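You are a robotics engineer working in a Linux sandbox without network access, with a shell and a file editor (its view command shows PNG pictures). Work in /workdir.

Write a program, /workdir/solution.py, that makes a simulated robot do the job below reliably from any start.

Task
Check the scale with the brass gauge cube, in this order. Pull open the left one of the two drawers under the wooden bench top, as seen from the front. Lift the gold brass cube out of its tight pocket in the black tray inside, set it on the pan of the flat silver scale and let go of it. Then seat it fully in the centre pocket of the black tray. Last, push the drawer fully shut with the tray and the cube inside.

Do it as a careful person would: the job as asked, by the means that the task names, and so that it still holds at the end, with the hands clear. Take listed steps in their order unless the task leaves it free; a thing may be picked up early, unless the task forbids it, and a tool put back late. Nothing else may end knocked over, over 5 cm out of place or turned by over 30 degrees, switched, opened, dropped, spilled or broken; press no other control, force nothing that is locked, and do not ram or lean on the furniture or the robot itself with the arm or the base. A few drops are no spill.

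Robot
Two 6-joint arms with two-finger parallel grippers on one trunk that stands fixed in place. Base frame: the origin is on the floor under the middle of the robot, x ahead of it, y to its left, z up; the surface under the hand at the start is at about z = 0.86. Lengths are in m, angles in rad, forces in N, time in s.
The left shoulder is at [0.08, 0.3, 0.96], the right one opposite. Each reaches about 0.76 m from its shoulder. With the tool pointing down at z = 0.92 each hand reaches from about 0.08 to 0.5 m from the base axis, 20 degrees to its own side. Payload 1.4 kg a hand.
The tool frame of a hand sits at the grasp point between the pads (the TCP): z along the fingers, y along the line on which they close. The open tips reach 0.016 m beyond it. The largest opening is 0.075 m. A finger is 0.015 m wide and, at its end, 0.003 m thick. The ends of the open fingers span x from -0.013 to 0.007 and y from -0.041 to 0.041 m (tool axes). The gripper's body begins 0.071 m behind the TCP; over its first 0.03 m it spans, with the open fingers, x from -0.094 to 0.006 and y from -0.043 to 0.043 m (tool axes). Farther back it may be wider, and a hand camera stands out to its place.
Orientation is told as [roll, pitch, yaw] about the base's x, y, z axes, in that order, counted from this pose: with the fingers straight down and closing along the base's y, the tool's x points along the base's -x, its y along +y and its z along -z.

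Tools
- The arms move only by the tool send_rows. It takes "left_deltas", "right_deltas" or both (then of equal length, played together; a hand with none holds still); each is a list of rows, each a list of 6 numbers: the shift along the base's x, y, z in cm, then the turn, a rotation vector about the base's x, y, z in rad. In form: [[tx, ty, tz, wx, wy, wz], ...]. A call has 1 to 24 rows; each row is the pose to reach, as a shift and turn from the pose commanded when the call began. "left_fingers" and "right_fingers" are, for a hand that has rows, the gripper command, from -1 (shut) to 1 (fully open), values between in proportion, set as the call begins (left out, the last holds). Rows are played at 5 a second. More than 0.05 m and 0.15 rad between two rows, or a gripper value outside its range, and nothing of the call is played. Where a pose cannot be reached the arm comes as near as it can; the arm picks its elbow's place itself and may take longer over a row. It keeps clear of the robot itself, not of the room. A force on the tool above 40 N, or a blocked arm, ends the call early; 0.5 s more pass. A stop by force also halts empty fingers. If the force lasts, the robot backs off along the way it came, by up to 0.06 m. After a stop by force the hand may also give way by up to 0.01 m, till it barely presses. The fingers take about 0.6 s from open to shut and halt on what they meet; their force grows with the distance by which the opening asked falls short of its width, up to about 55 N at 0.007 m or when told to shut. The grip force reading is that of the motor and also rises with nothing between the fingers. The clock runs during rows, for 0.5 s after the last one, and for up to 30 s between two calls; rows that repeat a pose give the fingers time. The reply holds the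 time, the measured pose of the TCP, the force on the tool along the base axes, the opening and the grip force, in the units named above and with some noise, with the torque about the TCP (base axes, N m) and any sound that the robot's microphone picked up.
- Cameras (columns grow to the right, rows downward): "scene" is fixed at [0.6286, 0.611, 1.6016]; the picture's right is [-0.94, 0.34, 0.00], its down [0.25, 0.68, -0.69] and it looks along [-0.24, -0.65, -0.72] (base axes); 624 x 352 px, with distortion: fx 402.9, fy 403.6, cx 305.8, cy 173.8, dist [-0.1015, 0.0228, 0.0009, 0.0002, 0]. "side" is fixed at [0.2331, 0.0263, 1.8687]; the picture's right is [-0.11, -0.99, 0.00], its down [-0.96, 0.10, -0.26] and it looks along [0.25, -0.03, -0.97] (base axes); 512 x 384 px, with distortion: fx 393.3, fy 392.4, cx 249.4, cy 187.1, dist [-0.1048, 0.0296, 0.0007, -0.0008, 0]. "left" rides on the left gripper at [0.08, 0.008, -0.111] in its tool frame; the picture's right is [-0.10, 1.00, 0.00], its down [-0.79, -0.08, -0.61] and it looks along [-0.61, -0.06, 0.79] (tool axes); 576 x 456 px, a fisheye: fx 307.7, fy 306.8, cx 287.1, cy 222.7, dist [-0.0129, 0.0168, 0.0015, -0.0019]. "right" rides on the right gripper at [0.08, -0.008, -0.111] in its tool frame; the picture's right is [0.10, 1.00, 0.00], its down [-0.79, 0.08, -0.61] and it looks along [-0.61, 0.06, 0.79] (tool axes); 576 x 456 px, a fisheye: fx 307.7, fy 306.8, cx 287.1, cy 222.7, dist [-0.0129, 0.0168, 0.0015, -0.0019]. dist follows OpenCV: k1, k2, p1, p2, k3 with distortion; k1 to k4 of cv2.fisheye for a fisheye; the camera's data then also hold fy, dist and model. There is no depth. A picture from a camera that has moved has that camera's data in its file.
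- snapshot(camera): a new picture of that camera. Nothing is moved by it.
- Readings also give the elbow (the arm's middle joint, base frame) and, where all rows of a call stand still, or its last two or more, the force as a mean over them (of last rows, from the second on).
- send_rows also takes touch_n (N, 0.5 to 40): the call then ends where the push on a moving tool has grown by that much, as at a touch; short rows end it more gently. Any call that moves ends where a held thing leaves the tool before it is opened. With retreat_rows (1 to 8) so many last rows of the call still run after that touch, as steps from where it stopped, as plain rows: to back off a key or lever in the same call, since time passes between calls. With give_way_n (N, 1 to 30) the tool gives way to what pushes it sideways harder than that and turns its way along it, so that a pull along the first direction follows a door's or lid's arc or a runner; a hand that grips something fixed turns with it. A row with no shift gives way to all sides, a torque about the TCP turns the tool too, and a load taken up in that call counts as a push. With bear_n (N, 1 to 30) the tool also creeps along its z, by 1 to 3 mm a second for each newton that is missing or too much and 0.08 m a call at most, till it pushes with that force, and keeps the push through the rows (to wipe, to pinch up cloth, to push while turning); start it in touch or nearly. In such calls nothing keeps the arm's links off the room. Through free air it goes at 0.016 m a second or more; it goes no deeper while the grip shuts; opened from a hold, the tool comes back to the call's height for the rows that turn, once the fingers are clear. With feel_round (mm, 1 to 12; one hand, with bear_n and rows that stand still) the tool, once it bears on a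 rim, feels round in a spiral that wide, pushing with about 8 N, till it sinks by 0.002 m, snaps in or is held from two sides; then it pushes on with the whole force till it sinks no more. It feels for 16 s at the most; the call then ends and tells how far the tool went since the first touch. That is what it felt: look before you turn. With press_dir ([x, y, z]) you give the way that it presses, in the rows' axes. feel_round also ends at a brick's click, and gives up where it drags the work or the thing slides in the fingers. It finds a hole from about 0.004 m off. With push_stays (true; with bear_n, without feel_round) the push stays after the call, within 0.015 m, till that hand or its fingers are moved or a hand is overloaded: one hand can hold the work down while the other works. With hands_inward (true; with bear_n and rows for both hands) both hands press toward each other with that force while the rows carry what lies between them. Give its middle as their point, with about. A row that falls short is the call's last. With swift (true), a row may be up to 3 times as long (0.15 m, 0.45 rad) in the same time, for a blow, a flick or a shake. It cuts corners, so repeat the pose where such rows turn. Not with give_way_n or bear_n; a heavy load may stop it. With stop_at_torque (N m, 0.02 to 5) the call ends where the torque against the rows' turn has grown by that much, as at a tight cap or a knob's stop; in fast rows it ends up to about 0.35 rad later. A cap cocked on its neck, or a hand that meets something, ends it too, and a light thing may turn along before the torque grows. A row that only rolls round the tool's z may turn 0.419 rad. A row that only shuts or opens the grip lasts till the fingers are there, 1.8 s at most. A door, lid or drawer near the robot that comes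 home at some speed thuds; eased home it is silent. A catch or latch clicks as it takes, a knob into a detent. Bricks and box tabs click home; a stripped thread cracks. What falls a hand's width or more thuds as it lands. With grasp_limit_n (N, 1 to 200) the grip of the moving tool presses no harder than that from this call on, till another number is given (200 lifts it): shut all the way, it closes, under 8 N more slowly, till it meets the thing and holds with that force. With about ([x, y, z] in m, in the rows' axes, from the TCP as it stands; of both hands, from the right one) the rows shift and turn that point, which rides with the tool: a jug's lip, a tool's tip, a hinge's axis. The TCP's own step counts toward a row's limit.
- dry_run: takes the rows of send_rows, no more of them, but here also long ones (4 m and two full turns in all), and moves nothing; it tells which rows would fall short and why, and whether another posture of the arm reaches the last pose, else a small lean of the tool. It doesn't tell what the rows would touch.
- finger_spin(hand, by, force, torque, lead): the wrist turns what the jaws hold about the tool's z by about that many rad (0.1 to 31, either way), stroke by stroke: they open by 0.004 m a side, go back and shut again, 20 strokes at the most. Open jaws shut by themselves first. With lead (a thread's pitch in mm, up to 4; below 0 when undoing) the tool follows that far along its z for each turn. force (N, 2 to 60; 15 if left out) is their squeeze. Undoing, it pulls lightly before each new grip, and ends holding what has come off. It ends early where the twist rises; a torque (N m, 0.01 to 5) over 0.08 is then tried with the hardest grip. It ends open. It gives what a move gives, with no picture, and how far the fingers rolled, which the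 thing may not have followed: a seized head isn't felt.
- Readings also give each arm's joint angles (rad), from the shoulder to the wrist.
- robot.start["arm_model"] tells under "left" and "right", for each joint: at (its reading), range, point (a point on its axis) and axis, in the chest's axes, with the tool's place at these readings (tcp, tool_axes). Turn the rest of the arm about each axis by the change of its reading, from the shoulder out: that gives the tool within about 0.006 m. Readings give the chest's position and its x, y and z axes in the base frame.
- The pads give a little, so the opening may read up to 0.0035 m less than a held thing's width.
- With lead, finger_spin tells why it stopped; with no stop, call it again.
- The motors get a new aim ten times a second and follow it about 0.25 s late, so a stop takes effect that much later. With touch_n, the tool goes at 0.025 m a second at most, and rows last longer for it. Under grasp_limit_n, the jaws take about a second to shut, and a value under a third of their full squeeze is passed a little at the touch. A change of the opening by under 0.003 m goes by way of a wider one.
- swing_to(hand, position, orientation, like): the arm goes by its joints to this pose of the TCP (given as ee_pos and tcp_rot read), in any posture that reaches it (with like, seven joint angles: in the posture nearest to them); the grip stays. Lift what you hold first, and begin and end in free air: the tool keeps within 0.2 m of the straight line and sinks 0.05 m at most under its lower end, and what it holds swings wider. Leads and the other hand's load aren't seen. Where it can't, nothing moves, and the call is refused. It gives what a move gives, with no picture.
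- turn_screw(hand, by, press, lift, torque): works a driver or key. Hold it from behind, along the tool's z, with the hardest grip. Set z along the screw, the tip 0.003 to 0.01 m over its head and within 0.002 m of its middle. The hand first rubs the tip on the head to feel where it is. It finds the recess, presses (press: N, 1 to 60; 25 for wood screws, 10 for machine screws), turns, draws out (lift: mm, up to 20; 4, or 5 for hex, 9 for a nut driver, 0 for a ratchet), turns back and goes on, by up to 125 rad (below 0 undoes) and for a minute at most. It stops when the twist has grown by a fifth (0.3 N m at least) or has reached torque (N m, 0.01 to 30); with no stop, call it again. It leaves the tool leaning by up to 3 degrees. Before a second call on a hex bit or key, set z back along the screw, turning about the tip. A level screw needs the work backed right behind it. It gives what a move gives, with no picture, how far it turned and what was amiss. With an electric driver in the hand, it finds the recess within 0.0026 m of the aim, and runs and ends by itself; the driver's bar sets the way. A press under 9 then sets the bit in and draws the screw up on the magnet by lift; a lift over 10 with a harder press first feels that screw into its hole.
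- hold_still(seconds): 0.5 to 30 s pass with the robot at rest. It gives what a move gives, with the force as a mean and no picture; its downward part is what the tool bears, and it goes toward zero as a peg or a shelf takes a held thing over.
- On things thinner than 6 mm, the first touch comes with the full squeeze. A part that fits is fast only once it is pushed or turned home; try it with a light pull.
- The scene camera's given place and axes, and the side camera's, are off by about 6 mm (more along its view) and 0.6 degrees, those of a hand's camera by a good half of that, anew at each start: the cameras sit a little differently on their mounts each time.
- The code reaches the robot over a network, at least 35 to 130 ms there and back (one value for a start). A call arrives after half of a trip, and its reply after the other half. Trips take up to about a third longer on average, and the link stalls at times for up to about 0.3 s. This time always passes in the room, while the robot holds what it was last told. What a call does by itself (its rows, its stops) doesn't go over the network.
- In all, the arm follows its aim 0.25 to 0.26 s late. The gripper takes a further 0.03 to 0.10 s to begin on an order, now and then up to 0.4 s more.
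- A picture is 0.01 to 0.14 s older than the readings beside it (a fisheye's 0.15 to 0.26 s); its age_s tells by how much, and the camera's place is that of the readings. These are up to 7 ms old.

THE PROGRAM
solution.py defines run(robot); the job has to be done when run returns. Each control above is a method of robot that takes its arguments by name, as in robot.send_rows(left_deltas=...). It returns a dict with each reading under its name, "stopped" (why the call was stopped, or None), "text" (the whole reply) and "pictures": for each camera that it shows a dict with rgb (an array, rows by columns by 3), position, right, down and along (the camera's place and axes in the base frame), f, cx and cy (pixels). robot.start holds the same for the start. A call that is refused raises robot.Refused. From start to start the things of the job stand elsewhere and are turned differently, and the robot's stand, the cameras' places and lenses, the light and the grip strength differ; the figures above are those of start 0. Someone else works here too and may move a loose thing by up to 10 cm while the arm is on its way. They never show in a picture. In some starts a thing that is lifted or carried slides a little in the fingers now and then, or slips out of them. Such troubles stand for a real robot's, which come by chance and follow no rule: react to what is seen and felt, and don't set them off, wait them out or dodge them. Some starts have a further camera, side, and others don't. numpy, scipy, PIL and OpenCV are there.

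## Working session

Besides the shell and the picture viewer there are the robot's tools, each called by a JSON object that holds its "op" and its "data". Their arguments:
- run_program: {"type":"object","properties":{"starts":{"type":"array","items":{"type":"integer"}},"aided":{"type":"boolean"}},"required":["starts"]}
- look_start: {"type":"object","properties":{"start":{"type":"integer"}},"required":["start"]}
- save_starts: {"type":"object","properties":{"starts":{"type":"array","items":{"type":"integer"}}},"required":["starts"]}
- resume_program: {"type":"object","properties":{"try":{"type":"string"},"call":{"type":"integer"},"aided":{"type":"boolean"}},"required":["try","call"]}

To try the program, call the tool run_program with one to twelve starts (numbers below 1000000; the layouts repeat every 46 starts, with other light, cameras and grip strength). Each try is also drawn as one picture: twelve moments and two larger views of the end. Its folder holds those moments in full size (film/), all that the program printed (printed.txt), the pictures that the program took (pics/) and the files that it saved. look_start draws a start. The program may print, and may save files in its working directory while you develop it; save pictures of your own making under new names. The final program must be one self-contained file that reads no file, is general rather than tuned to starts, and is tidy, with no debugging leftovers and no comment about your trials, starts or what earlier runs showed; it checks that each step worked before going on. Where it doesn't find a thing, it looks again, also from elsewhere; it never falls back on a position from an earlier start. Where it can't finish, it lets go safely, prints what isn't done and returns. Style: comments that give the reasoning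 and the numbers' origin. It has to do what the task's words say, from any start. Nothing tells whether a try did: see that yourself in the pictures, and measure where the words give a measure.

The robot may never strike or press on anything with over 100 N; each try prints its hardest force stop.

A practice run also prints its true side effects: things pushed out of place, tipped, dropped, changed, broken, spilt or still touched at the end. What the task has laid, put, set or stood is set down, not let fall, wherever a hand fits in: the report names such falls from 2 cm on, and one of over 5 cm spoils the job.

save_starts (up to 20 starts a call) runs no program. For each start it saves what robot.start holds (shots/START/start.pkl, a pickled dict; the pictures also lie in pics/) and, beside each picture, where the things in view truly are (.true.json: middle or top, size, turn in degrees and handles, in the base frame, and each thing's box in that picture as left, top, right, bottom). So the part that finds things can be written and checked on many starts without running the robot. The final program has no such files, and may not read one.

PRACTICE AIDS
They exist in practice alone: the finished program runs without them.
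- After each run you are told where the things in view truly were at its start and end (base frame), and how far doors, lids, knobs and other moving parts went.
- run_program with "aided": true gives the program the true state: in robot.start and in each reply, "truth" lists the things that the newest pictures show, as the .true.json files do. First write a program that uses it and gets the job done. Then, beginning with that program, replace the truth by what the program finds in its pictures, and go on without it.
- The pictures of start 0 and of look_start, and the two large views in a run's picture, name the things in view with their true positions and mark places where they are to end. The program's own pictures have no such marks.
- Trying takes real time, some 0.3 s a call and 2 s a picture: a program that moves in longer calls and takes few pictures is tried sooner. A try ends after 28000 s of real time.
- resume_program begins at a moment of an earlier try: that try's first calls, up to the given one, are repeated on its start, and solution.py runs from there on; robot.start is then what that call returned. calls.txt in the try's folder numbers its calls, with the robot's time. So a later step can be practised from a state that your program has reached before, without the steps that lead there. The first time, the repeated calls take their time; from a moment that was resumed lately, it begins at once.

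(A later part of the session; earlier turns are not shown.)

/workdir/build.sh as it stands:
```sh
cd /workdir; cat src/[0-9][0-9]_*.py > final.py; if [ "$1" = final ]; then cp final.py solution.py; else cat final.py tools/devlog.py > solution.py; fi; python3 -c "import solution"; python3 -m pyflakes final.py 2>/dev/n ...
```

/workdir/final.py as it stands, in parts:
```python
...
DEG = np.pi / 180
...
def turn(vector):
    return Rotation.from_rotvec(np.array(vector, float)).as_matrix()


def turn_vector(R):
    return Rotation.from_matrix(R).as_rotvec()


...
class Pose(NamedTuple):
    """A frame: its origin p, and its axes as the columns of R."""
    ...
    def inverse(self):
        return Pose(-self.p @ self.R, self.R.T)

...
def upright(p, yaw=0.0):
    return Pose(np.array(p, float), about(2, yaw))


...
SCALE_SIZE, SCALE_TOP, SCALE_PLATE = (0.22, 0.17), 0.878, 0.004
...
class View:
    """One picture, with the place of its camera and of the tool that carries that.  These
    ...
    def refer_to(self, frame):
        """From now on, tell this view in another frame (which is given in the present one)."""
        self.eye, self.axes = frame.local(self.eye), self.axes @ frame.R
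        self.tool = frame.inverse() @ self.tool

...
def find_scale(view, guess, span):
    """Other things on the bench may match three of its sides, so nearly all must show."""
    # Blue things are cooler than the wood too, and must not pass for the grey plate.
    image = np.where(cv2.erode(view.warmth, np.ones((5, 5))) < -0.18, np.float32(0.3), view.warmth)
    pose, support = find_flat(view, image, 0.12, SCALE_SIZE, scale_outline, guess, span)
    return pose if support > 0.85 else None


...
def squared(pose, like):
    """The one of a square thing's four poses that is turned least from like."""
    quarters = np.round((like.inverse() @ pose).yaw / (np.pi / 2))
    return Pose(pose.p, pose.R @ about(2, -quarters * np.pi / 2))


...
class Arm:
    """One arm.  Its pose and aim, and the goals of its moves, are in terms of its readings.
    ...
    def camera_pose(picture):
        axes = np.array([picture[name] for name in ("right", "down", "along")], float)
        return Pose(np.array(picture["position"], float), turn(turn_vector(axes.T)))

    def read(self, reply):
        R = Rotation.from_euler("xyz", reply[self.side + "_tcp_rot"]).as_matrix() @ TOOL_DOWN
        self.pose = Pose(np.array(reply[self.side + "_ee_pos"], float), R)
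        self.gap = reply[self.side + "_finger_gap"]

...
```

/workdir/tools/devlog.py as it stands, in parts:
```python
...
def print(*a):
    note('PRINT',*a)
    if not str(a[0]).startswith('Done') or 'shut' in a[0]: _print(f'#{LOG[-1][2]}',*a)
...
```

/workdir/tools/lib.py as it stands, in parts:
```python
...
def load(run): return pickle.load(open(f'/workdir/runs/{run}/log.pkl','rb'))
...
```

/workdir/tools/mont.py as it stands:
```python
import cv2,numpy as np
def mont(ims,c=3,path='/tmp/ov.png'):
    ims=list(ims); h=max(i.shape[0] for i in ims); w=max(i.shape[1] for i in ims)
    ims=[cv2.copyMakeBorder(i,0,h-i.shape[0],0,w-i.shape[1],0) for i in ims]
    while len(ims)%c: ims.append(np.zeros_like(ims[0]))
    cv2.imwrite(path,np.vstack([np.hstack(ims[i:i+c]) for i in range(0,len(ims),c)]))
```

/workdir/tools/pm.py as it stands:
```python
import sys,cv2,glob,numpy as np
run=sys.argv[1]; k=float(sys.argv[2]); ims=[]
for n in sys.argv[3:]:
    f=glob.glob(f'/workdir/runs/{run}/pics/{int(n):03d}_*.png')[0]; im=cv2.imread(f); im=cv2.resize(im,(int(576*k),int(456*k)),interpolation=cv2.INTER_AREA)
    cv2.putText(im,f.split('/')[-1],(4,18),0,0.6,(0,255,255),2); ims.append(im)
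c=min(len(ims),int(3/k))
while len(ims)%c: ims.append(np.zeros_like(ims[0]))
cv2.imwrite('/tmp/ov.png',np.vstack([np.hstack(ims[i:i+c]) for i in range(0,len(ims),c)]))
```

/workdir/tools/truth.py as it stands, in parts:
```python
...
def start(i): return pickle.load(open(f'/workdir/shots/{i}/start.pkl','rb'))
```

View /tmp/ov.png

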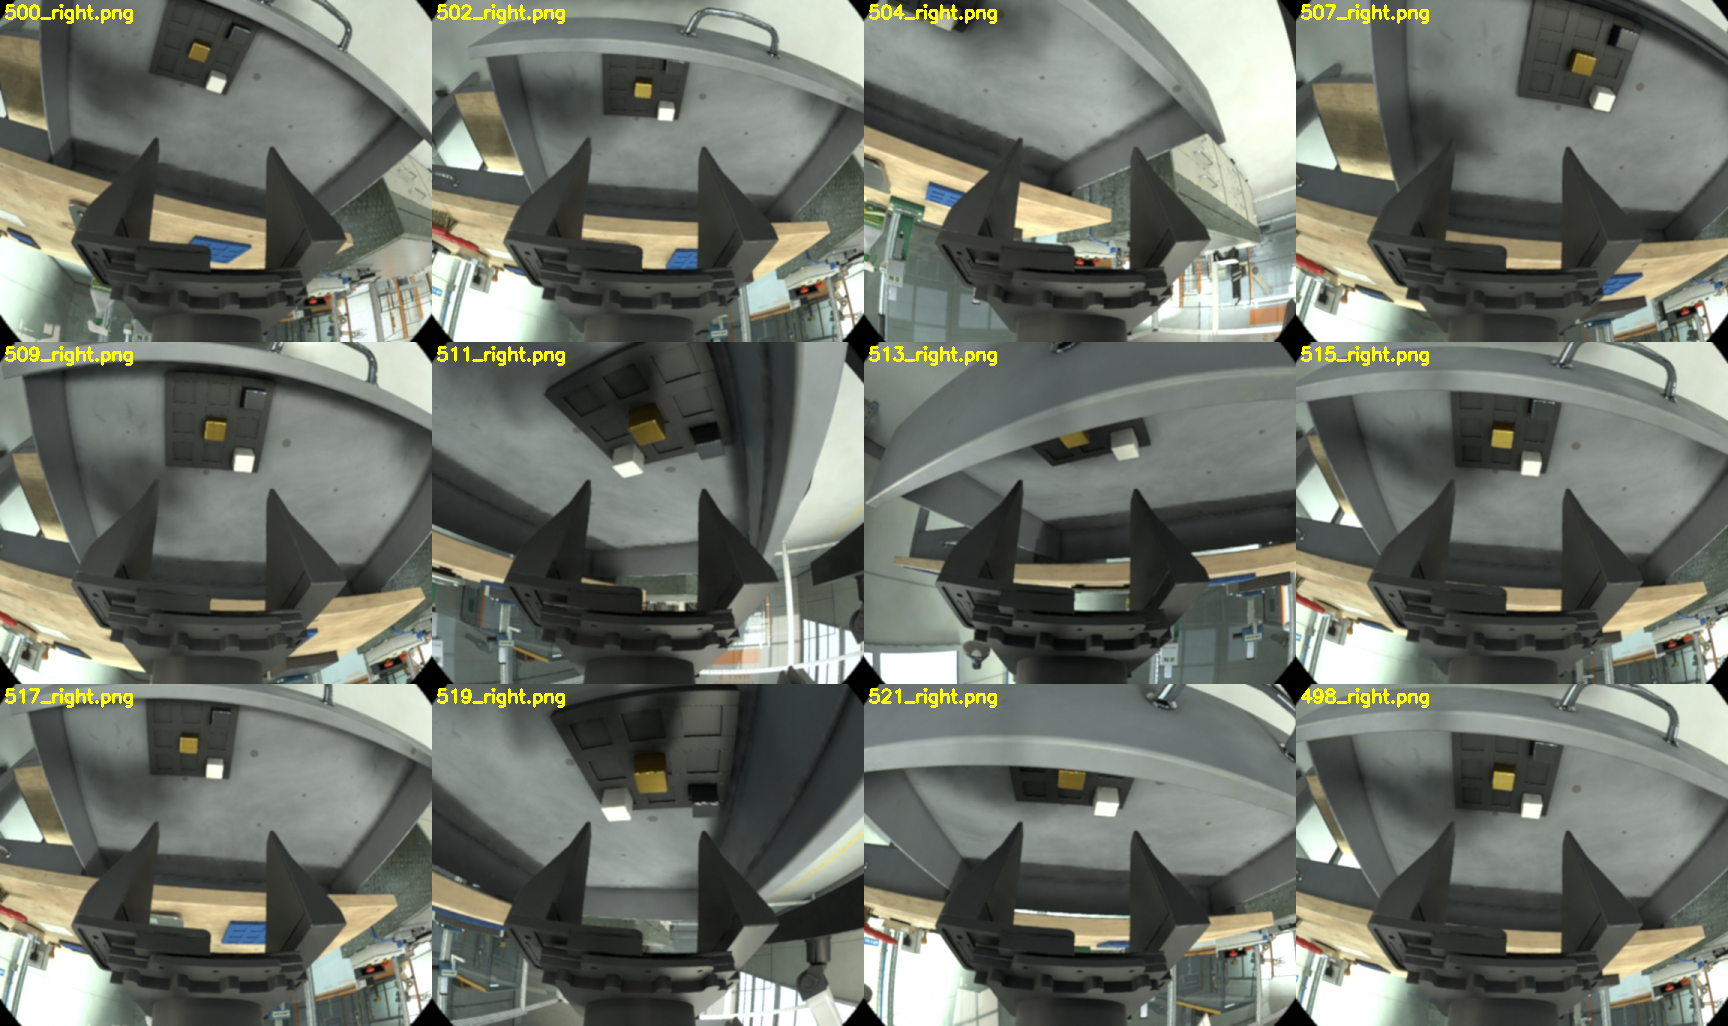

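```bash
cd /workdir && sh build.sh
```

```text
(no output)
```

{"op": "run_program", "data": {"starts": [1021,1022,1018,1015,1019], "aided": true}}

```text
start 1021: the program ran to its end; ended at 326 s after 200 calls; force stops 0; side effects: none; picture: runs/045_start1021/film.png
truly, at the start (base frame, m): left inspection bench drawer middle [0.851, -0.167, 0.737], slid to 0.0 (shut 0.0, open 0.445); parts scale pan top [0.684, -0.26, 0.878], turned -135.0 degrees; parts scale tare button middle [0.572, -0.226, 0.879], slid to -0.0 (shut 0.0, open 0.002); hand brush middle [0.318, -0.502, 0.899], turned -132.0 degrees; parts scale middle [0.672, -0.247, 0.869], turned -135.0 degrees; inspection card middle [0.537, -0.636, 0.86], turned -131.0 degrees; right inspection bench drawer middle [0.35, -0.667, 0.737], slid to 0.0 (shut 0.0, open 0.445)
truly, at the end (base frame, m): left inspection bench drawer middle [0.851, -0.167, 0.737], slid to -0.0 (shut 0.0, open 0.445); brass cube middle [0.776, -0.313, 0.727], turned -139.0 degrees; parts scale pan top [0.684, -0.26, 0.878], turned -135.0 degrees; hand brush middle [0.318, -0.502, 0.899], turned -132.0 degrees; inspection card middle [0.537, -0.636, 0.86], turned -131.0 degrees
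truly, parts that move: left inspection bench drawer slides from 0 (shut) to 445 (open) mm: 0 at the start, 0 to 432.6 on the way, -0 at the end; parts scale tare button slides from 0 (shut) to 2 (open) mm: -0 at the start, -0 to -0 on the way, -0 at the end; right inspection bench drawer slides from 0 (shut) to 445 (open) mm: 0 at the start, 0 to 0 on the way, 0 at the end; press ram slides from 0 (shut) to 38 (open) mm: -0 at the start, -0 to -0 on the way, -0 at the end; press lever turns from 0 (shut) to 90 (open) degrees: -0 at the start, -0 to -0 on the way, -0 at the end
#199 Done: shut the drawer.

start 1022: the program ran to its end; ended at 423 s after 246 calls; force stops 0; side effects: none; picture: runs/045_start1022/film.png
truly, at the start (base frame, m): left inspection bench drawer middle [0.819, 0.084, 0.737], slid to 0.0 (shut 0.0, open 0.445); parts scale pan top [0.768, -0.1, 0.878], turned -90.0 degrees; parts scale tare button middle [0.664, -0.155, 0.879], slid to -0.0 (shut 0.0, open 0.002); hand brush middle [0.68, -0.53, 0.899], turned -87.0 degrees; parts scale middle [0.75, -0.1, 0.869], turned -90.0 degrees
truly, at the end (base frame, m): left inspection bench drawer middle [0.819, 0.084, 0.737], slid to -0.0 (shut 0.0, open 0.445); brass cube middle [0.799, 0.056, 0.727], turned 180.0 degrees; parts scale pan top [0.768, -0.1, 0.878], turned -90.0 degrees
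truly, parts that move: left inspection bench drawer slides from 0 (shut) to 445 (open) mm: 0 at the start, 0 to 445 on the way, -0 at the end; parts scale tare button slides from 0 (shut) to 2 (open) mm: -0 at the start, -0 to -0 on the way, -0 at the end; press ram slides from 0 (shut) to 38 (open) mm: -0 at the start, -0 to -0 on the way, -0 at the end; press lever turns from 0 (shut) to 90 (open) degrees: -0 at the start, -0 to -0 on the way, -0 at the end
#16 Setback: the fingers missed the handle.
#124 Setback: the cube has slipped out of the fingers.
#148 Setback: the cube has slipped out of the fingers.
#178 Setback: the cube has slipped out of the fingers.
#245 Done: shut the drawer.

start 1018: the program ran to its end; ended at 296 s after 166 calls; force stops 0; side effects: none; picture: runs/045_start1018/film.png
truly, at the start (base frame, m): left inspection bench drawer middle [0.869, 0.034, 0.737], slid to 0.0 (shut 0.0, open 0.445); parts scale pan top [0.818, -0.15, 0.878], turned -90.0 degrees; blue cube tray middle [0.79, 0.1, 0.865], turned -90.0 degrees
truly, at the end (base frame, m): left inspection bench drawer middle [0.869, 0.034, 0.737], slid to -0.0 (shut 0.0, open 0.445); parts scale pan top [0.818, -0.15, 0.878], turned -90.0 degrees
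truly, parts that move: left inspection bench drawer slides from 0 (shut) to 445 (open) mm: 0 at the start, 0 to 416.5 on the way, -0 at the end; parts scale tare button slides from 0 (shut) to 2 (open) mm: -0 at the start, -0 to -0 on the way, -0 at the end; press ram slides from 0 (shut) to 38 (open) mm: -0 at the start, -0 to -0 on the way, -0 at the end; press lever turns from 0 (shut) to 90 (open) degrees: -0 at the start, -0 to -0 on the way, -0 at the end
#148 Setback: the tray is not where it was.
#165 Done: shut the drawer.

start 1015: the program ran to its end; ended at 297 s after 166 calls; force stops 0; side effects: none; picture: runs/045_start1015/film.png
truly, at the start (base frame, m): left inspection bench drawer middle [0.819, -0.016, 0.737], slid to 0.0 (shut 0.0, open 0.445); parts scale pan top [0.768, -0.2, 0.878], turned -90.0 degrees; parts scale tare button middle [0.664, -0.255, 0.879], slid to -0.0 (shut 0.0, open 0.002)
truly, at the end (base frame, m): left inspection bench drawer middle [0.819, -0.016, 0.737], slid to -0.0 (shut 0.0, open 0.445); brass cube middle [0.794, -0.054, 0.727], turned -87.0 degrees; parts scale pan top [0.768, -0.2, 0.878], turned -90.0 degrees
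truly, parts that move: left inspection bench drawer slides from 0 (shut) to 445 (open) mm: 0 at the start, 0 to 364.2 on the way, -0 at the end; parts scale tare button slides from 0 (shut) to 2 (open) mm: -0 at the start, -0 to -0 on the way, -0 at the end; press ram slides from 0 (shut) to 38 (open) mm: -0 at the start, -0 to -0 on the way, -0 at the end; press lever turns from 0 (shut) to 90 (open) degrees: -0 at the start, -0 to -0 on the way, -0 at the end
#148 Setback: the tray is not where it was.
#165 Done: shut the drawer.

start 1019: the program ran to its end; ended at 314 s after 181 calls; force stops 0; side effects: none; picture: runs/045_start1019/film.png
truly, at the start (base frame, m): left inspection bench drawer middle [0.869, 0.334, 0.737], slid to 0.0 (shut 0.0, open 0.445); parts scale pan top [0.818, 0.15, 0.878], turned -90.0 degrees; hand brush middle [0.73, -0.28, 0.899], turned -87.0 degrees
truly, at the end (base frame, m): left inspection bench drawer middle [0.869, 0.334, 0.737], slid to -0.0 (shut 0.0, open 0.445); brass cube middle [0.969, 0.19, 0.727], turned 126.0 degrees; parts scale pan top [0.818, 0.15, 0.878], turned -90.0 degrees
truly, parts that move: left inspection bench drawer slides from 0 (shut) to 445 (open) mm: 0 at the start, 0 to 413.4 on the way, -0 at the end; parts scale tare button slides from 0 (shut) to 2 (open) mm: -0 at the start, -0 to -0 on the way, -0 at the end; press ram slides from 0 (shut) to 38 (open) mm: -0 at the start, -0 to -0 on the way, -0 at the end; press lever turns from 0 (shut) to 90 (open) degrees: -0 at the start, -0 to -0 on the way, -0 at the end
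#47 Setback: the cube has slipped out of the fingers.
#180 Done: shut the drawer.
```

```bash
cd /workdir; ls runs/044_start1021/pics/*.png | xargs -n1 basename | tr '\n' ' '; echo;  ls runs/044_start1022/pics/*.png | xargs -n1 basename | tr '\n' ' '; echo; grep inspect runs/045_start1019/log.txt | cut -c1-250; cat tools/resume.py; cat runs/044_start1021/pics/000_left.json | tr -d ' \n'
```

```text
000_left.png 000_right.png 000_scene.png 000_side.png 001_scene.png 004_left.png 008_left.png 011_left.png 015_left.png 027_left.png 030_left.png 034_right.png 037_right.png 040_right.png 044_right.png 054_right.png 057_right.png 060_right.png 064_right.png 076_right.png 078_right.png 082_right.png 085_right.png 087_right.png 098_right.png 102_right.png 117_left.png 120_left.png 123_left.png 127_left.png 135_left.png 138_left.png 140_left.png 142_left.png 145_left.png 147_left.png 149_left.png 152_left.png 154_left.png 156_left.png 159_left.png 161_left.png 163_left.png 165_left.png 
000_left.png 000_right.png 000_scene.png 000_side.png 001_scene.png 004_left.png 008_left.png 012_left.png 029_left.png 031_left.png 037_right.png 039_right.png 042_right.png 045_right.png 055_right.png 059_right.png 062_right.png 064_right.png 067_right.png 070_right.png 078_right.png 081_right.png 084_right.png 088_right.png 101_right.png 105_right.png 107_right.png 109_right.png 113_right.png 115_right.png 124_right.png 127_right.png 131_right.png 140_right.png 144_right.png 146_right.png 158_right.png 161_right.png 164_right.png 166_right.png 170_right.png 172_right.png 180_right.png 182_right.png 186_right.png 189_right.png 200_right.png 202_right.png 204_right.png 206_right.png 209_right.png 220_right.png 223_right.png 227_right.png 231_right.png 244_right.png 248_right.png 250_right.png 252_right.png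 256_right.png 264_right.png 266_right.png 268_right.png 271_right.png 278_right.png 282_right.png 284_right.png 286_right.png 291_right.png 294_right.png 296_right.png 
   inspect True az15 el43 r0.20 along -1.4 across 2.0 off 1.7 | az-77 el42 r0.24 along 0.1 across 1.4 off 0.9  TRUE cube rel [-1.  1. 12.] yaw 35.0 tilt 90

# experiment helper: rebuild a Job from the truth in a resumed try
def restore(robot,side,bench,opening,holding=True):
    r=robot.hold_still(seconds=0.5); pics={}
    for sd in SIGN:
        s=robot.snapshot(camera=sd); pics.update(s['pictures'])
        if sd==side: TT=things(s)
    r=dict(r); r['pictures']=pics; robot.start=r
    job=Job(robot); arm=job.arms[list(SIGN).index(side)]
    for a in job.arms: a.bench=bench
    job.room.opening=opening
    q=TT['black sample tray middle centre pocket']
    job.room.tray.put(bench.inverse()@upright(q['top'],(q['yaw']+90)*DEG))
    job.room.scale.put(upright((.124,-.184,0)))
    v=arm.look(); seen=find_tray(v,job.room.tray.pose,0.14); v.refer_to(squared(seen,job.room.tray.pose)@job.room.tray.pose.inverse()); arm.adopt(v.tool)
    c=TT['brass cube']; heading=np.arctan2(*(-v.tool.R[:,1][[0,1]]*[-1,1]))
    heading=np.arctan2(v.tool.R[1,1],v.tool.R[0,1])-np.pi/2
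    cube=upright(bench.local(c['centre']),heading)
    if holding:
        h=v.tool.inverse()@cube; job.holder,job.held=arm,Pose(h.p,pointing(0,grip_tilt(h)).T)
    place=squared(pocket(job.room.tray.pose),cube)
    return job,arm,place
def tell(job,arm,place,tag=''):
    v,_=job.take_bearings(arm,place.p); r=LOG[-1][4]; q=things(r).get('black sample tray middle centre pocket',{})
    _print(tag,true_rel(r)[15:],'tray',q.get('top'),q.get('yaw'),'est',mm(place.local((v.tool@job.held).p)) if job.holder else '')
    return v
{"position":[0.1667,0.1248,1.1445],"right":[0.0972,0.9953,-0.0084],"down":[0.7863,-0.0716,0.6137],"along":[0.6102,-0.0663,-0.7895],"f":307.7,"cx":287.1,"cy":222.7,"fy":306.8,"dist":[-0.0129,0.0168,0.0015,-0.0019],"model":"fisheye","age_s":0.198}
```

View /workdir/runs/044_start1021/film.png

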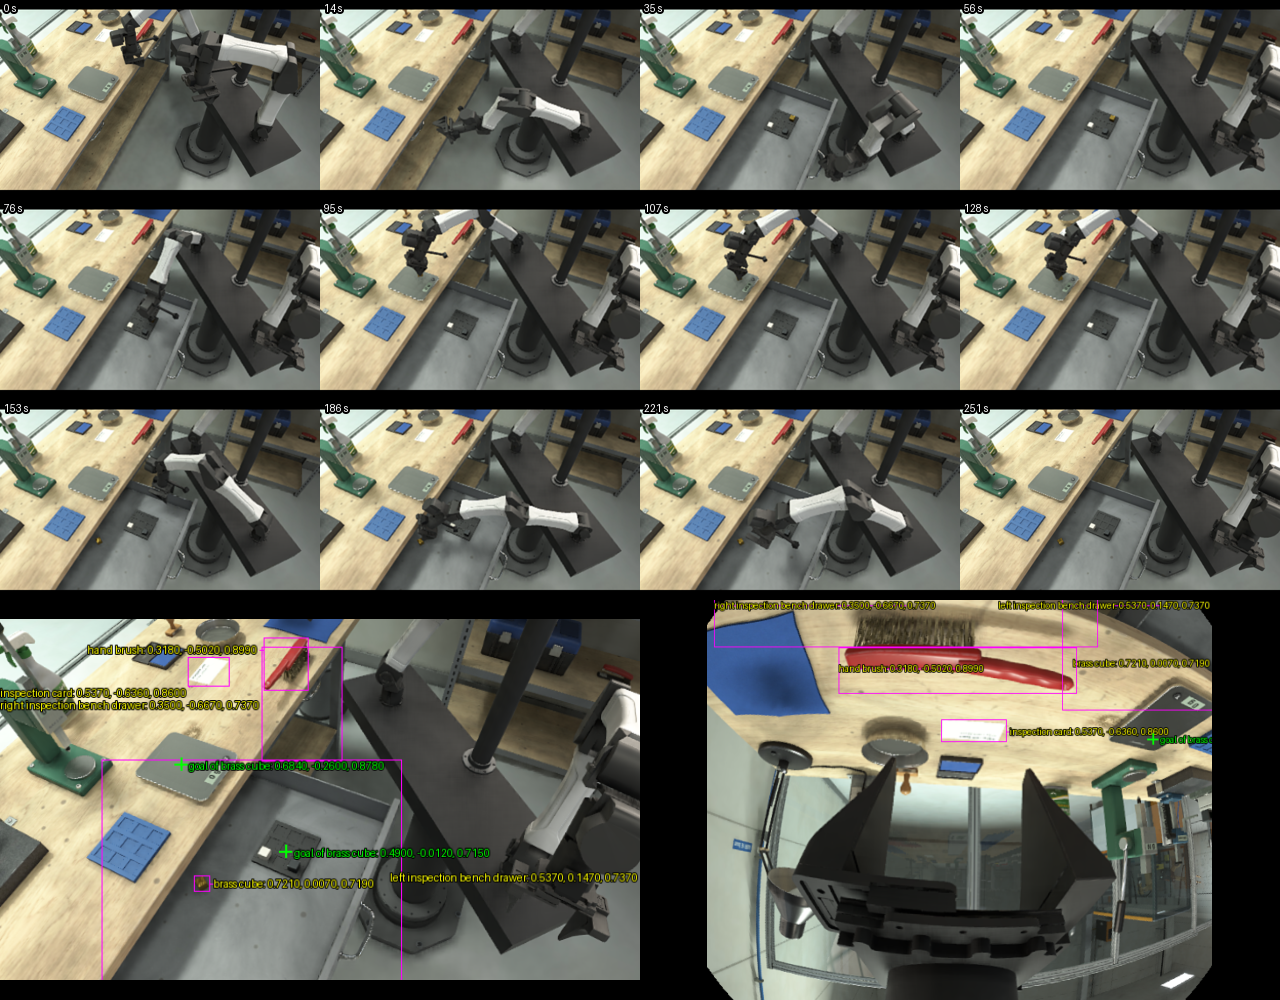

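```bash
cd /workdir && python3 tools/pm.py 044_start1022 0.75 113 115 124 127 131 140 144 146 && sed -n '106,140p' runs/044_start1022/calls.txt | tr '\n' ';'; for n in 113 115 124 127 131 140 144 146; do python3 -c "
import json;d=json.load(open('runs/044_start1022/pics/$(printf %03d $n)_right.json'));print($n,d['position'],d['along'])"; done
```

```text
106 177.6 s send_rows;107 178.1 s snapshot;108 179.6 s send_rows;109 180.6 s send_rows;110 182.1 s send_rows;111 183.9 s send_rows;112 188.0 s send_rows;113 189.8 s send_rows;114 193.6 s send_rows;115 194.1 s snapshot;116 196.3 s send_rows;117 197.1 s send_rows;118 197.5 s snapshot;119 198.9 s send_rows;120 199.3 s snapshot;121 200.5 s send_rows;122 201.2 s send_rows;123 203.0 s send_rows;124 204.7 s send_rows;125 206.5 s send_rows;126 208.4 s send_rows;127 209.6 s send_rows;128 210.5 s send_rows;129 211.5 s send_rows;130 213.8 s send_rows;131 214.3 s snapshot;132 216.8 s send_rows;133 217.3 s snapshot;134 219.3 s send_rows;135 220.0 s send_rows;136 220.5 s snapshot;137 222.0 s send_rows;138 222.5 s snapshot;139 223.9 s send_rows;140 224.6 s send_rows;113 [0.398, -0.0522, 0.7675] [0.551, -0.8134, -0.1866]
115 [0.401, -0.0484, 0.7723] [0.5466, -0.8148, -0.1932]
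124 [0.3934, -0.0345, 0.8452] [0.5514, -0.8079, -0.2083]
127 [0.5351, -0.1624, 0.9945] [0.9628, 0.2704, 0.0053]
131 [0.5443, -0.1732, 0.9816] [0.9446, 0.3106, -0.1057]
140 [0.3861, -0.0347, 0.8946] [0.6034, -0.7663, -0.2206]
144 [0.3962, -0.0526, 0.8338] [0.5834, -0.7834, -0.214]
146 [0.411, -0.0667, 0.8114] [0.5783, -0.7891, -0.2071]
```

View /tmp/ov.png

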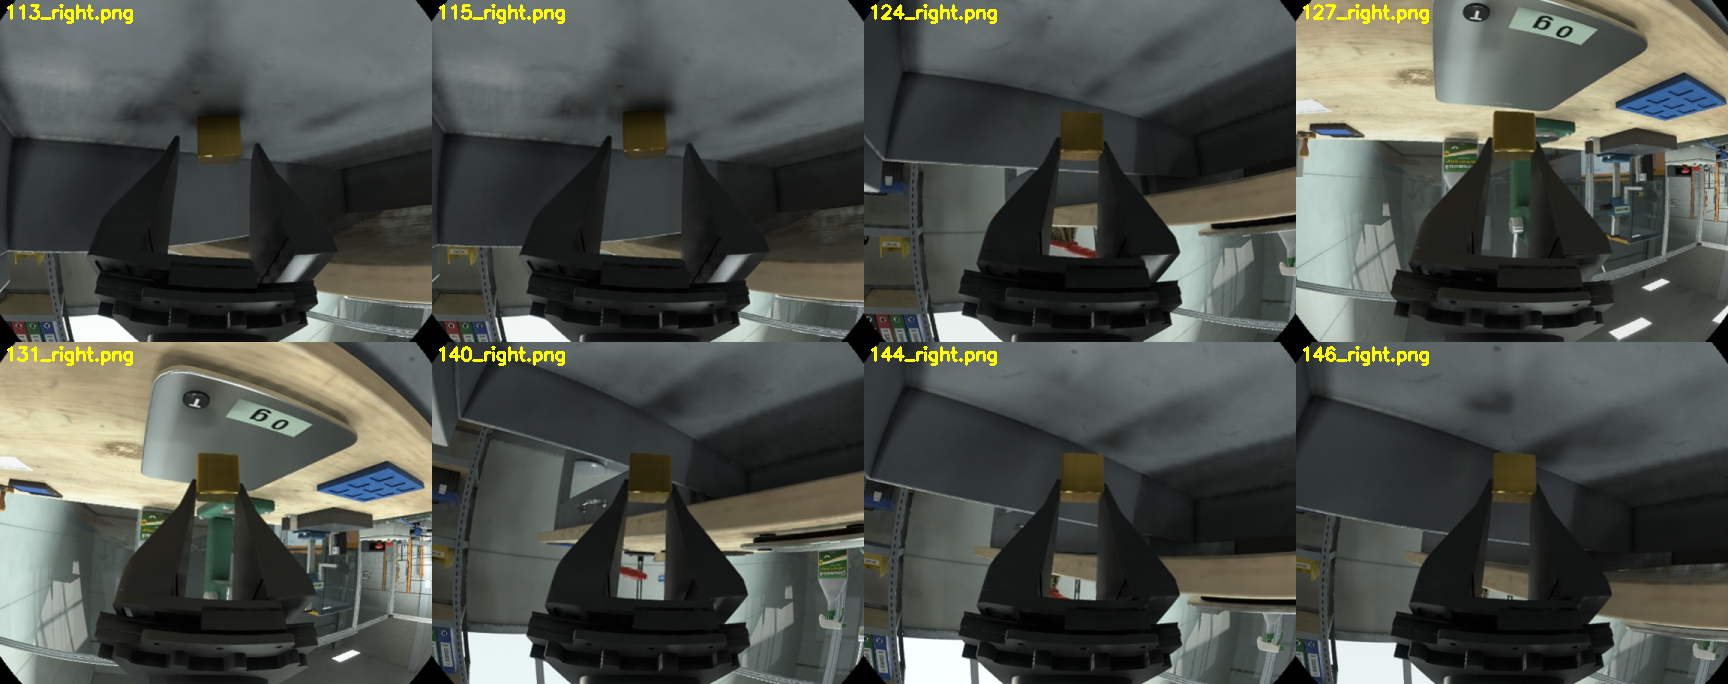

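```bash
cd /workdir && cat > tools/pairs.py <<'EOF'
import sys,glob,json,numpy as np
run=sys.argv[1]; a,b=map(int,sys.argv[2:4])
calls=[l.split() for l in open(f'/workdir/runs/{run}/calls.txt')]
pics=[f for f in sorted(glob.glob(f'/workdir/runs/{run}/pics/*.json')) if '/000_' not in f and 'true' not in f]
sn=[c for c in calls if c[-1]=='snapshot']
for c,f in zip(sn,pics):
    if a<=int(c[0])<=b: d=json.load(open(f)); print('call',c[0],c[1],f.split('/')[-1],d['position'],d['along'])
EOF
python3 tools/pairs.py 044_start1022 95 215; sed -n '108,128p' runs/044_start1022/calls.txt | tr '\n' ';'; echo;  python3 tools/pairs.py 044_start1021 80 125; cat /tmp/x3.py
```

```text
call 101 167.6 124_right.json [0.3934, -0.0345, 0.8452] [0.5514, -0.8079, -0.2083]
call 103 173.7 127_right.json [0.5351, -0.1624, 0.9945] [0.9628, 0.2704, 0.0053]
call 107 178.1 131_right.json [0.5443, -0.1732, 0.9816] [0.9446, 0.3106, -0.1057]
call 115 194.1 140_right.json [0.3861, -0.0347, 0.8946] [0.6034, -0.7663, -0.2206]
call 118 197.5 144_right.json [0.3962, -0.0526, 0.8338] [0.5834, -0.7834, -0.214]
call 120 199.3 146_right.json [0.411, -0.0667, 0.8114] [0.5783, -0.7891, -0.2071]
call 131 214.3 158_right.json [0.3943, -0.0417, 0.8584] [0.5929, -0.7783, -0.2065]
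call 133 217.3 161_right.json [0.3824, -0.0234, 0.874] [0.6047, -0.7824, -0.1491]
call 136 220.5 164_right.json [0.3928, -0.0363, 0.8259] [0.5946, -0.7902, -0.1485]
call 138 222.5 166_right.json [0.4019, -0.0513, 0.7928] [0.597, -0.7883, -0.1485]
call 142 225.8 170_right.json [0.4068, -0.0594, 0.7684] [0.6008, -0.7851, -0.1507]
call 144 227.2 172_right.json [0.406, -0.0611, 0.7655] [0.5954, -0.7888, -0.1531]
call 151 236.4 180_right.json [0.3998, -0.0481, 0.8322] [0.5955, -0.7854, -0.169]
call 153 242.1 182_right.json [0.532, -0.1709, 1.0091] [0.948, 0.3016, 0.1026]
call 156 245.9 186_right.json [0.548, -0.1725, 0.9524] [0.9413, 0.3125, 0.1282]
call 159 248.6 189_right.json [0.5699, -0.1655, 0.9325] [0.9428, 0.3043, 0.1368]
call 169 262.6 200_right.json [0.5352, -0.1736, 0.9926] [0.9263, 0.299, 0.2293]
call 171 264.6 202_right.json [0.5333, -0.1749, 1.0022] [0.9397, 0.3184, 0.125]
call 173 267.4 204_right.json [0.5537, -0.17, 0.9566] [0.9427, 0.3192, 0.0976]
call 175 269.5 206_right.json [0.5749, -0.1654, 0.9276] [0.939, 0.3196, 0.1269]
call 178 272.2 209_right.json [0.5845, -0.1619, 0.9067] [0.9384, 0.315, 0.1423]
call 188 283.8 220_right.json [0.5555, -0.1706, 0.9557] [0.9427, 0.3111, 0.1206]
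call 190 290.4 223_right.json [0.3768, -0.0336, 0.8887] [0.5851, -0.8047, -0.1009]
call 194 294.6 227_right.json [0.3859, -0.0564, 0.8317] [0.5937, -0.7948, -0.1254]
call 198 297.9 231_right.json [0.3971, -0.0707, 0.8131] [0.5929, -0.7946, -0.1306]
call 210 315.2 244_right.json [0.3805, -0.0425, 0.8367] [0.5966, -0.796, -0.1019]
call 213 323.6 248_right.json [0.5249, -0.2388, 0.9771] [-0.3012, 0.4836, -0.8218]
call 215 327.2 250_right.json [0.5242, -0.2507, 0.9103] [-0.2762, 0.4788, -0.8334]
108 179.6 s send_rows;109 180.6 s send_rows;110 182.1 s send_rows;111 183.9 s send_rows;112 188.0 s send_rows;113 189.8 s send_rows;114 193.6 s send_rows;115 194.1 s snapshot;116 196.3 s send_rows;117 197.1 s send_rows;118 197.5 s snapshot;119 198.9 s send_rows;120 199.3 s snapshot;121 200.5 s send_rows;122 201.2 s send_rows;123 203.0 s send_rows;124 204.7 s send_rows;125 206.5 s send_rows;126 208.4 s send_rows;127 209.6 s send_rows;128 210.5 s send_rows;
call 82 138.7 102_right.json [0.3698, -0.0432, 0.985] [0.7727, -0.2423, -0.5866]
call 94 168.3 117_left.json [0.4077, 0.1055, 0.9822] [0.3983, -0.6799, -0.6156]
call 96 176.4 120_left.json [0.53, 0.049, 0.8386] [0.9875, -0.1454, 0.0607]
call 99 180.3 123_left.json [0.5554, 0.0287, 0.788] [0.9897, -0.1357, 0.0465]
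call 103 183.8 127_left.json [0.5585, 0.0324, 0.7845] [0.9887, -0.1416, 0.0494]
call 110 194.0 135_left.json [0.522, 0.172, 0.8721] [0.7112, -0.6799, -0.1789]
call 112 197.8 138_left.json [0.5023, 0.186, 0.8971] [0.6972, -0.6665, -0.2639]
call 114 201.7 140_left.json [0.5226, 0.1759, 0.8847] [0.7089, -0.6838, -0.1725]
call 116 205.6 142_left.json [0.5004, 0.1879, 0.8909] [0.6902, -0.6681, -0.2782]
call 118 210.1 145_left.json [0.5005, 0.1881, 0.8913] [0.6908, -0.6679, -0.2773]
call 120 214.4 147_left.json [0.5217, 0.1761, 0.8832] [0.7103, -0.683, -0.17]
call 122 218.1 149_left.json [0.5218, 0.1761, 0.8831] [0.7103, -0.6831, -0.1699]
call 124 221.9 152_left.json [0.5015, 0.1885, 0.8955] [0.6935, -0.6679, -0.27]
def _run(robot):
    job=Job(robot)
    job.persist(job.open_drawer,4); job.persist(lambda: job.move_cube(weighed=False),12)
    n=[0]; seat=job.seat
    def counted(*a): r=seat(*a); n[0]+=1; return r
    job.seat=counted
    def once():
        job.find_missing()
        if job.holder is None: job.pick(True)
        job.set_down(True)
        return n[0]>=3
    job.persist(once,14)
```

```bash
cd /workdir && cat > /tmp/show.py <<'EOF'
def run(robot):
    print('\n'.join(l[:400] for l in robot.start['text'].split('\n') if not l.startswith(('left_','chest','truth'))))
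    r=robot.snapshot(camera='scene')
EOF
cp /tmp/show.py solution.py
```

```text
(no output)
```

{"op": "resume_program", "data": {"try": "044_start1022", "call": 106, "aided": true}}

```text
start 1022: the program ran to its end; ended at 178 s after 1 calls; force stops 0; side effects: none; picture: runs/046_start1022/film.png
truly, at the start (base frame, m): left inspection bench drawer middle [0.819, 0.084, 0.737], slid to 0.0 (shut 0.0, open 0.445); parts scale pan top [0.768, -0.1, 0.878], turned -90.0 degrees; parts scale tare button middle [0.664, -0.155, 0.879], slid to -0.0 (shut 0.0, open 0.002); hand brush middle [0.68, -0.53, 0.899], turned -87.0 degrees; parts scale middle [0.75, -0.1, 0.869], turned -90.0 degrees
truly, at the end (base frame, m): left inspection bench drawer middle [0.485, 0.084, 0.737], slid to 0.3346 (shut 0.0, open 0.445); brass cube middle [0.451, -0.199, 0.719], turned 52.0 degrees; parts scale pan top [0.768, -0.1, 0.878], turned -90.0 degrees; black sample tray middle centre pocket top [0.46, 0.064, 0.715], turned -90.0 degrees; parts scale tare button middle [0.664, -0.155, 0.879], slid to -0.0 (shut 0.0, open 0.002); parts scale middle [0.75, -0.1, 0.869], turned -90.0 degrees; blue cube tray middle [0.74, 0.15, 0.865], turned -90.0 degrees; plastic cube middle [0.502, 0.106, 0.727], turned -90.0 degrees; black sample tray middle [0.46, 0.064, 0.712], turned -90.0 degrees; press ram middle [0.99, 0.03, 1.07], slid to -0.0 (shut 0.0, open 0.038); steel cube middle [0.418, 0.106, 0.727], turned -90.0 degrees; hand brush middle [0.68, -0.53, 0.899], turned -87.0 degrees; inspection card middle [0.93, -0.47, 0.86], turned -86.0 degrees
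truly, parts that move: left inspection bench drawer slides from 0 (shut) to 445 (open) mm: 0 at the start, 0 to 343.4 on the way, 334.6 at the end; parts scale tare button slides from 0 (shut) to 2 (open) mm: -0 at the start, -0 to -0 on the way, -0 at the end; press ram slides from 0 (shut) to 38 (open) mm: -0 at the start, -0 to -0 on the way, -0 at the end
time_s: 177.9
right_ee_pos: [0.6717, -0.1305, 0.9638]
right_tcp_rot: [0.038, -0.825, 0.237]
right_ft_force: [-12.9, -2.8, -2.8]
right_torque: [-0.01, -0.05, 0.02]
right_finger_gap: 0.0001
right_grip_force: 14.5
right_joint angles: [0.264, 1.0, 0.0, 0.585, 0.731, 1.552, 0.017]
right_elbow: [0.2959, -0.235, 1.1029]
right joints allow a turn about the tool's z of: [2.094, -2.094]
```

{"op": "resume_program", "data": {"try": "044_start1022", "call": 108, "aided": true}}

```text
start 1022: the program ran to its end; ended at 180 s after 1 calls; force stops 0; side effects: none; picture: runs/047_start1022/film.png
truly, at the start (base frame, m): left inspection bench drawer middle [0.819, 0.084, 0.737], slid to 0.0 (shut 0.0, open 0.445); parts scale pan top [0.768, -0.1, 0.878], turned -90.0 degrees; parts scale tare button middle [0.664, -0.155, 0.879], slid to -0.0 (shut 0.0, open 0.002); hand brush middle [0.68, -0.53, 0.899], turned -87.0 degrees; parts scale middle [0.75, -0.1, 0.869], turned -90.0 degrees
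truly, at the end (base frame, m): left inspection bench drawer middle [0.485, 0.084, 0.737], slid to 0.3346 (shut 0.0, open 0.445); brass cube middle [0.451, -0.199, 0.719], turned 52.0 degrees; parts scale pan top [0.768, -0.1, 0.878], turned -90.0 degrees; black sample tray middle centre pocket top [0.46, 0.064, 0.715], turned -90.0 degrees; parts scale tare button middle [0.664, -0.155, 0.879], slid to -0.0 (shut 0.0, open 0.002); parts scale middle [0.75, -0.1, 0.869], turned -90.0 degrees; blue cube tray middle [0.74, 0.15, 0.865], turned -90.0 degrees; plastic cube middle [0.502, 0.106, 0.727], turned -90.0 degrees; black sample tray middle [0.46, 0.064, 0.712], turned -90.0 degrees; press ram middle [0.99, 0.03, 1.07], slid to -0.0 (shut 0.0, open 0.038); steel cube middle [0.418, 0.106, 0.727], turned -90.0 degrees; inspection card middle [0.93, -0.47, 0.86], turned -86.0 degrees; hand brush middle [0.68, -0.53, 0.899], turned -87.0 degrees
truly, parts that move: left inspection bench drawer slides from 0 (shut) to 445 (open) mm: 0 at the start, 0 to 334.6 on the way, 334.6 at the end; parts scale tare button slides from 0 (shut) to 2 (open) mm: -0 at the start, -0 to -0 on the way, -0 at the end; press ram slides from 0 (shut) to 38 (open) mm: -0 at the start, -0 to -0 on the way, -0 at the end
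time_s: 179.9
right_ee_pos: [0.6814, -0.1274, 0.9374]
right_tcp_rot: [0.038, -0.82, 0.237]
right_ft_force: [-11.7, -2.6, -2.3]
right_torque: [-0.02, -0.02, 0.04]
right_finger_gap: 0.0001
right_grip_force: 14.5
right_joint angles: [0.265, 1.065, 0.0, 0.565, 0.691, 1.553, 0.019]
right_elbow: [0.3039, -0.232, 1.0879]
right joints allow a turn about the tool's z of: [2.094, -2.094]
```

```bash
cd /workdir && sh build.sh && cat >> tools/lib.py <<'EOF'
import json
def cpic(run,n):
    f=glob.glob(f'/workdir/runs/{run}/pics/{n:03d}_*.png')[0]; d=json.load(open(f[:-3]+'json')); d['rgb']=cv2.imread(f)[...,::-1].copy(); return d,f.split('_')[-1][:-4]
def cview(run,n,gap=0.025):
    d,sd=cpic(run,n); s=1 if sd=='left' else -1
    M=np.array([[-0.10*s,1,0],[-0.79,-0.08*s,-0.61],[-0.61,-0.06*s,0.79]])
    mount=Pose(np.array([0.08,0.008*s,-0.111]),turn(turn_vector(M.T))).inverse()
    return View(d,Arm.camera_pose(d)@mount,gap)
EOF
cat > /tmp/t.py <<'EOF'
exec(open('/workdir/tools/lib.py').read())
B=upright((0.626,0.084,0)); S=upright((0.75-0.626,-0.184,SCALE_TOP))
ims=[]
for n in (127,131,182,186,189,200,202,204):
    v=cview('044_start1022',n); v.refer_to(B); t0=v.tool
    for span in (0,0.14):
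        s=find_scale(v,S,span)
        if s is None: print(n,span,None); continue
        b=squared(s,S)@S.inverse(); t=b.inverse()@v.tool
        print(n,span,'read',t0.p.round(3),'tool',t.p.round(3),'lean',(turn_vector(b.R)/DEG).round(1),'tilt',round(np.arccos(-t.R[2,2])/DEG))
EOF
python3 /tmp/t.py
```

```text
Traceback (most recent call last):
  File "/tmp/t.py", line 5, in <module>
    v=cview('044_start1022',n); v.refer_to(B); t0=v.tool
      ^^^^^
NameError: name 'cview' is not defined. Did you mean: 'View'?
```

```bash
cd /workdir && python3 -m pyflakes final.py; sed -i 's/; python3 -m pyflakes final.py 2>\/dev\/null//' build.sh; cat >> tools/lib.py <<'EOF'
import json
def cpic(run,n):
    f=glob.glob(f'/workdir/runs/{run}/pics/{n:03d}_*.png')[0]; d=json.load(open(f[:-3]+'json')); d['rgb']=cv2.imread(f)[...,::-1].copy(); return d,f.split('_')[-1][:-4]
def cview(run,n,gap=0.025):
    d,sd=cpic(run,n); s=1 if sd=='left' else -1
    M=np.array([[-0.10*s,1,0],[-0.79,-0.08*s,-0.61],[-0.61,-0.06*s,0.79]])
    mount=Pose(np.array([0.08,0.008*s,-0.111]),turn(turn_vector(M.T))).inverse()
    return View(d,Arm.camera_pose(d)@mount,gap)
EOF
python3 /tmp/t.py
```

```text
127 0 read [ 0.041 -0.209  0.991] tool [ 0.043 -0.212  0.976] lean [ 2.2 -3.  -0.6] tilt 49
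127 0.14 read [ 0.041 -0.209  0.991] tool [ 0.043 -0.212  0.976] lean [ 2.1 -3.  -0.5] tilt 49
131 0 read [ 0.047 -0.215  0.963] tool [ 0.037 -0.219  0.947] lean [ 3.2 -3.6 -0.7] tilt 42
131 0.14 read [ 0.047 -0.215  0.963] tool [ 0.037 -0.219  0.947] lean [ 3.  -3.6 -0.7] tilt 42
182 0 read [ 0.036 -0.213  1.019] tool [ 0.039 -0.215  1.003] lean [ 2.1 -2.9 -0.1] tilt 55
182 0.14 read [ 0.036 -0.213  1.019] tool [ 0.039 -0.215  1.003] lean [ 2.  -2.9 -0. ] tilt 55
186 0 read [ 0.052 -0.214  0.966] tool [ 0.055 -0.214  0.951] lean [ 2.9 -3.4 -0.2] tilt 56
186 0.14 read [ 0.052 -0.214  0.966] tool [ 0.055 -0.214  0.951] lean [ 2.7 -3.4 -0.2] tilt 56
189 0 read [ 0.074 -0.208  0.947] tool [ 0.079 -0.21   0.931] lean [ 2.5 -3.2 -0.4] tilt 57
189 0.14 read [ 0.074 -0.208  0.947] tool [ 0.079 -0.21   0.931] lean [ 2.4 -3.2 -0.3] tilt 57
200 0 read [ 0.037 -0.217  1.02 ] tool [ 0.041 -0.218  1.004] lean [ 2.3 -2.9  0.2] tilt 62
200 0.14 read [ 0.037 -0.217  1.02 ] tool [ 0.041 -0.219  1.003] lean [ 2.1 -2.8  0.3] tilt 62
202 0 read [ 0.037 -0.215  1.015] tool [ 0.04  -0.218  1.   ] lean [ 2.1 -2.7  0.1] tilt 56
202 0.14 read [ 0.037 -0.215  1.015] tool [ 0.04  -0.218  1.   ] lean [ 2.  -2.6  0.2] tilt 56
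204 0 read [ 0.057 -0.21   0.966] tool [ 0.061 -0.211  0.952] lean [ 2.7 -3.3 -0.2] tilt 54
204 0.14 read [ 0.057 -0.21   0.966] tool [ 0.061 -0.212  0.951] lean [ 2.3 -3.1 -0.2] tilt 54
python3.13: No module named pyflakes
```

```bash
cd /workdir && cp /tmp/show.py solution.py
```

```text
(no output)
```

{"op": "resume_program", "data": {"try": "044_start1022", "call": 110}}

```text
start 1022: the program ran to its end; ended at 182 s after 1 calls; force stops 0; side effects: none; picture: runs/048_start1022/film.png
truly, at the start (base frame, m): left inspection bench drawer middle [0.819, 0.084, 0.737], slid to 0.0 (shut 0.0, open 0.445); parts scale pan top [0.768, -0.1, 0.878], turned -90.0 degrees; parts scale tare button middle [0.664, -0.155, 0.879], slid to -0.0 (shut 0.0, open 0.002); hand brush middle [0.68, -0.53, 0.899], turned -87.0 degrees; parts scale middle [0.75, -0.1, 0.869], turned -90.0 degrees
truly, at the end (base frame, m): left inspection bench drawer middle [0.485, 0.084, 0.737], slid to 0.3346 (shut 0.0, open 0.445); brass cube middle [0.451, -0.199, 0.719], turned 52.0 degrees; parts scale pan top [0.768, -0.1, 0.878], turned -90.0 degrees; black sample tray middle centre pocket top [0.46, 0.064, 0.715], turned -90.0 degrees; parts scale tare button middle [0.664, -0.155, 0.879], slid to -0.0 (shut 0.0, open 0.002); parts scale middle [0.75, -0.1, 0.869], turned -90.0 degrees; blue cube tray middle [0.74, 0.15, 0.865], turned -90.0 degrees; plastic cube middle [0.502, 0.106, 0.727], turned -90.0 degrees; black sample tray middle [0.46, 0.064, 0.712], turned -90.0 degrees; press ram middle [0.99, 0.03, 1.07], slid to -0.0 (shut 0.0, open 0.038); steel cube middle [0.418, 0.106, 0.727], turned -90.0 degrees; inspection card middle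 [0.93, -0.47, 0.86], turned -86.0 degrees; hand brush middle [0.68, -0.53, 0.899], turned -87.0 degrees
truly, parts that move: left inspection bench drawer slides from 0 (shut) to 445 (open) mm: 0 at the start, 0 to 334.6 on the way, 334.6 at the end; parts scale tare button slides from 0 (shut) to 2 (open) mm: -0 at the start, -0 to -0 on the way, -0 at the end; press ram slides from 0 (shut) to 38 (open) mm: -0 at the start, -0 to -0 on the way, -0 at the end
time_s: 181.8
right_ee_pos: [0.6855, -0.1271, 0.9465]
right_tcp_rot: [0.036, -0.855, 0.232]
right_ft_force: [12.7, 3.9, 2.2]
right_torque: [-0.04, 0.05, 0.05]
right_finger_gap: 0.0001
right_grip_force: 14.5
right_joint angles: [0.265, 1.04, 0.0, 0.595, 0.649, 1.559, 0.021]
right_elbow: [0.3009, -0.233, 1.0929]
right joints allow a turn about the tool's z of: [1.92, -2.094]
```

{"op": "resume_program", "data": {"try": "044_start1022", "call": 111}}

```text
start 1022: the program ran to its end; ended at 184 s after 1 calls; force stops 0; side effects: none; picture: runs/049_start1022/film.png
truly, at the start (base frame, m): left inspection bench drawer middle [0.819, 0.084, 0.737], slid to 0.0 (shut 0.0, open 0.445); parts scale pan top [0.768, -0.1, 0.878], turned -90.0 degrees; parts scale tare button middle [0.664, -0.155, 0.879], slid to -0.0 (shut 0.0, open 0.002); hand brush middle [0.68, -0.53, 0.899], turned -87.0 degrees; parts scale middle [0.75, -0.1, 0.869], turned -90.0 degrees
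truly, at the end (base frame, m): left inspection bench drawer middle [0.485, 0.084, 0.737], slid to 0.3346 (shut 0.0, open 0.445); brass cube middle [0.451, -0.199, 0.719], turned 52.0 degrees; parts scale pan top [0.768, -0.1, 0.878], turned -90.0 degrees; black sample tray middle centre pocket top [0.46, 0.064, 0.715], turned -90.0 degrees; parts scale tare button middle [0.664, -0.155, 0.879], slid to -0.0 (shut 0.0, open 0.002); parts scale middle [0.75, -0.1, 0.869], turned -90.0 degrees; blue cube tray middle [0.74, 0.15, 0.865], turned -90.0 degrees; press ram middle [0.99, 0.03, 1.07], slid to -0.0 (shut 0.0, open 0.038); plastic cube middle [0.502, 0.106, 0.727], turned -90.0 degrees; black sample tray middle [0.46, 0.064, 0.712], turned -90.0 degrees; steel cube middle [0.418, 0.106, 0.727], turned -90.0 degrees; hand brush middle [0.68, -0.53, 0.899], turned -87.0 degrees; inspection card middle [0.93, -0.47, 0.86], turned -86.0 degrees
truly, parts that move: left inspection bench drawer slides from 0 (shut) to 445 (open) mm: 0 at the start, 0 to 334.6 on the way, 334.6 at the end; parts scale tare button slides from 0 (shut) to 2 (open) mm: -0 at the start, -0 to -0 on the way, -0 at the end; press ram slides from 0 (shut) to 38 (open) mm: -0 at the start, -0 to -0 on the way, -0 at the end
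time_s: 183.5
right_ee_pos: [0.667, -0.1327, 0.9913]
right_tcp_rot: [0.036, -0.859, 0.232]
right_ft_force: [8.5, 2.9, 1.3]
right_torque: [-0.01, -0.03, 0.05]
right_finger_gap: 0.0001
right_grip_force: 14.5
right_joint angles: [0.264, 0.935, 0.0, 0.616, 0.731, 1.559, 0.021]
right_elbow: [0.2859, -0.237, 1.1169]
right joints allow a turn about the tool's z of: [1.92, -2.094]
```

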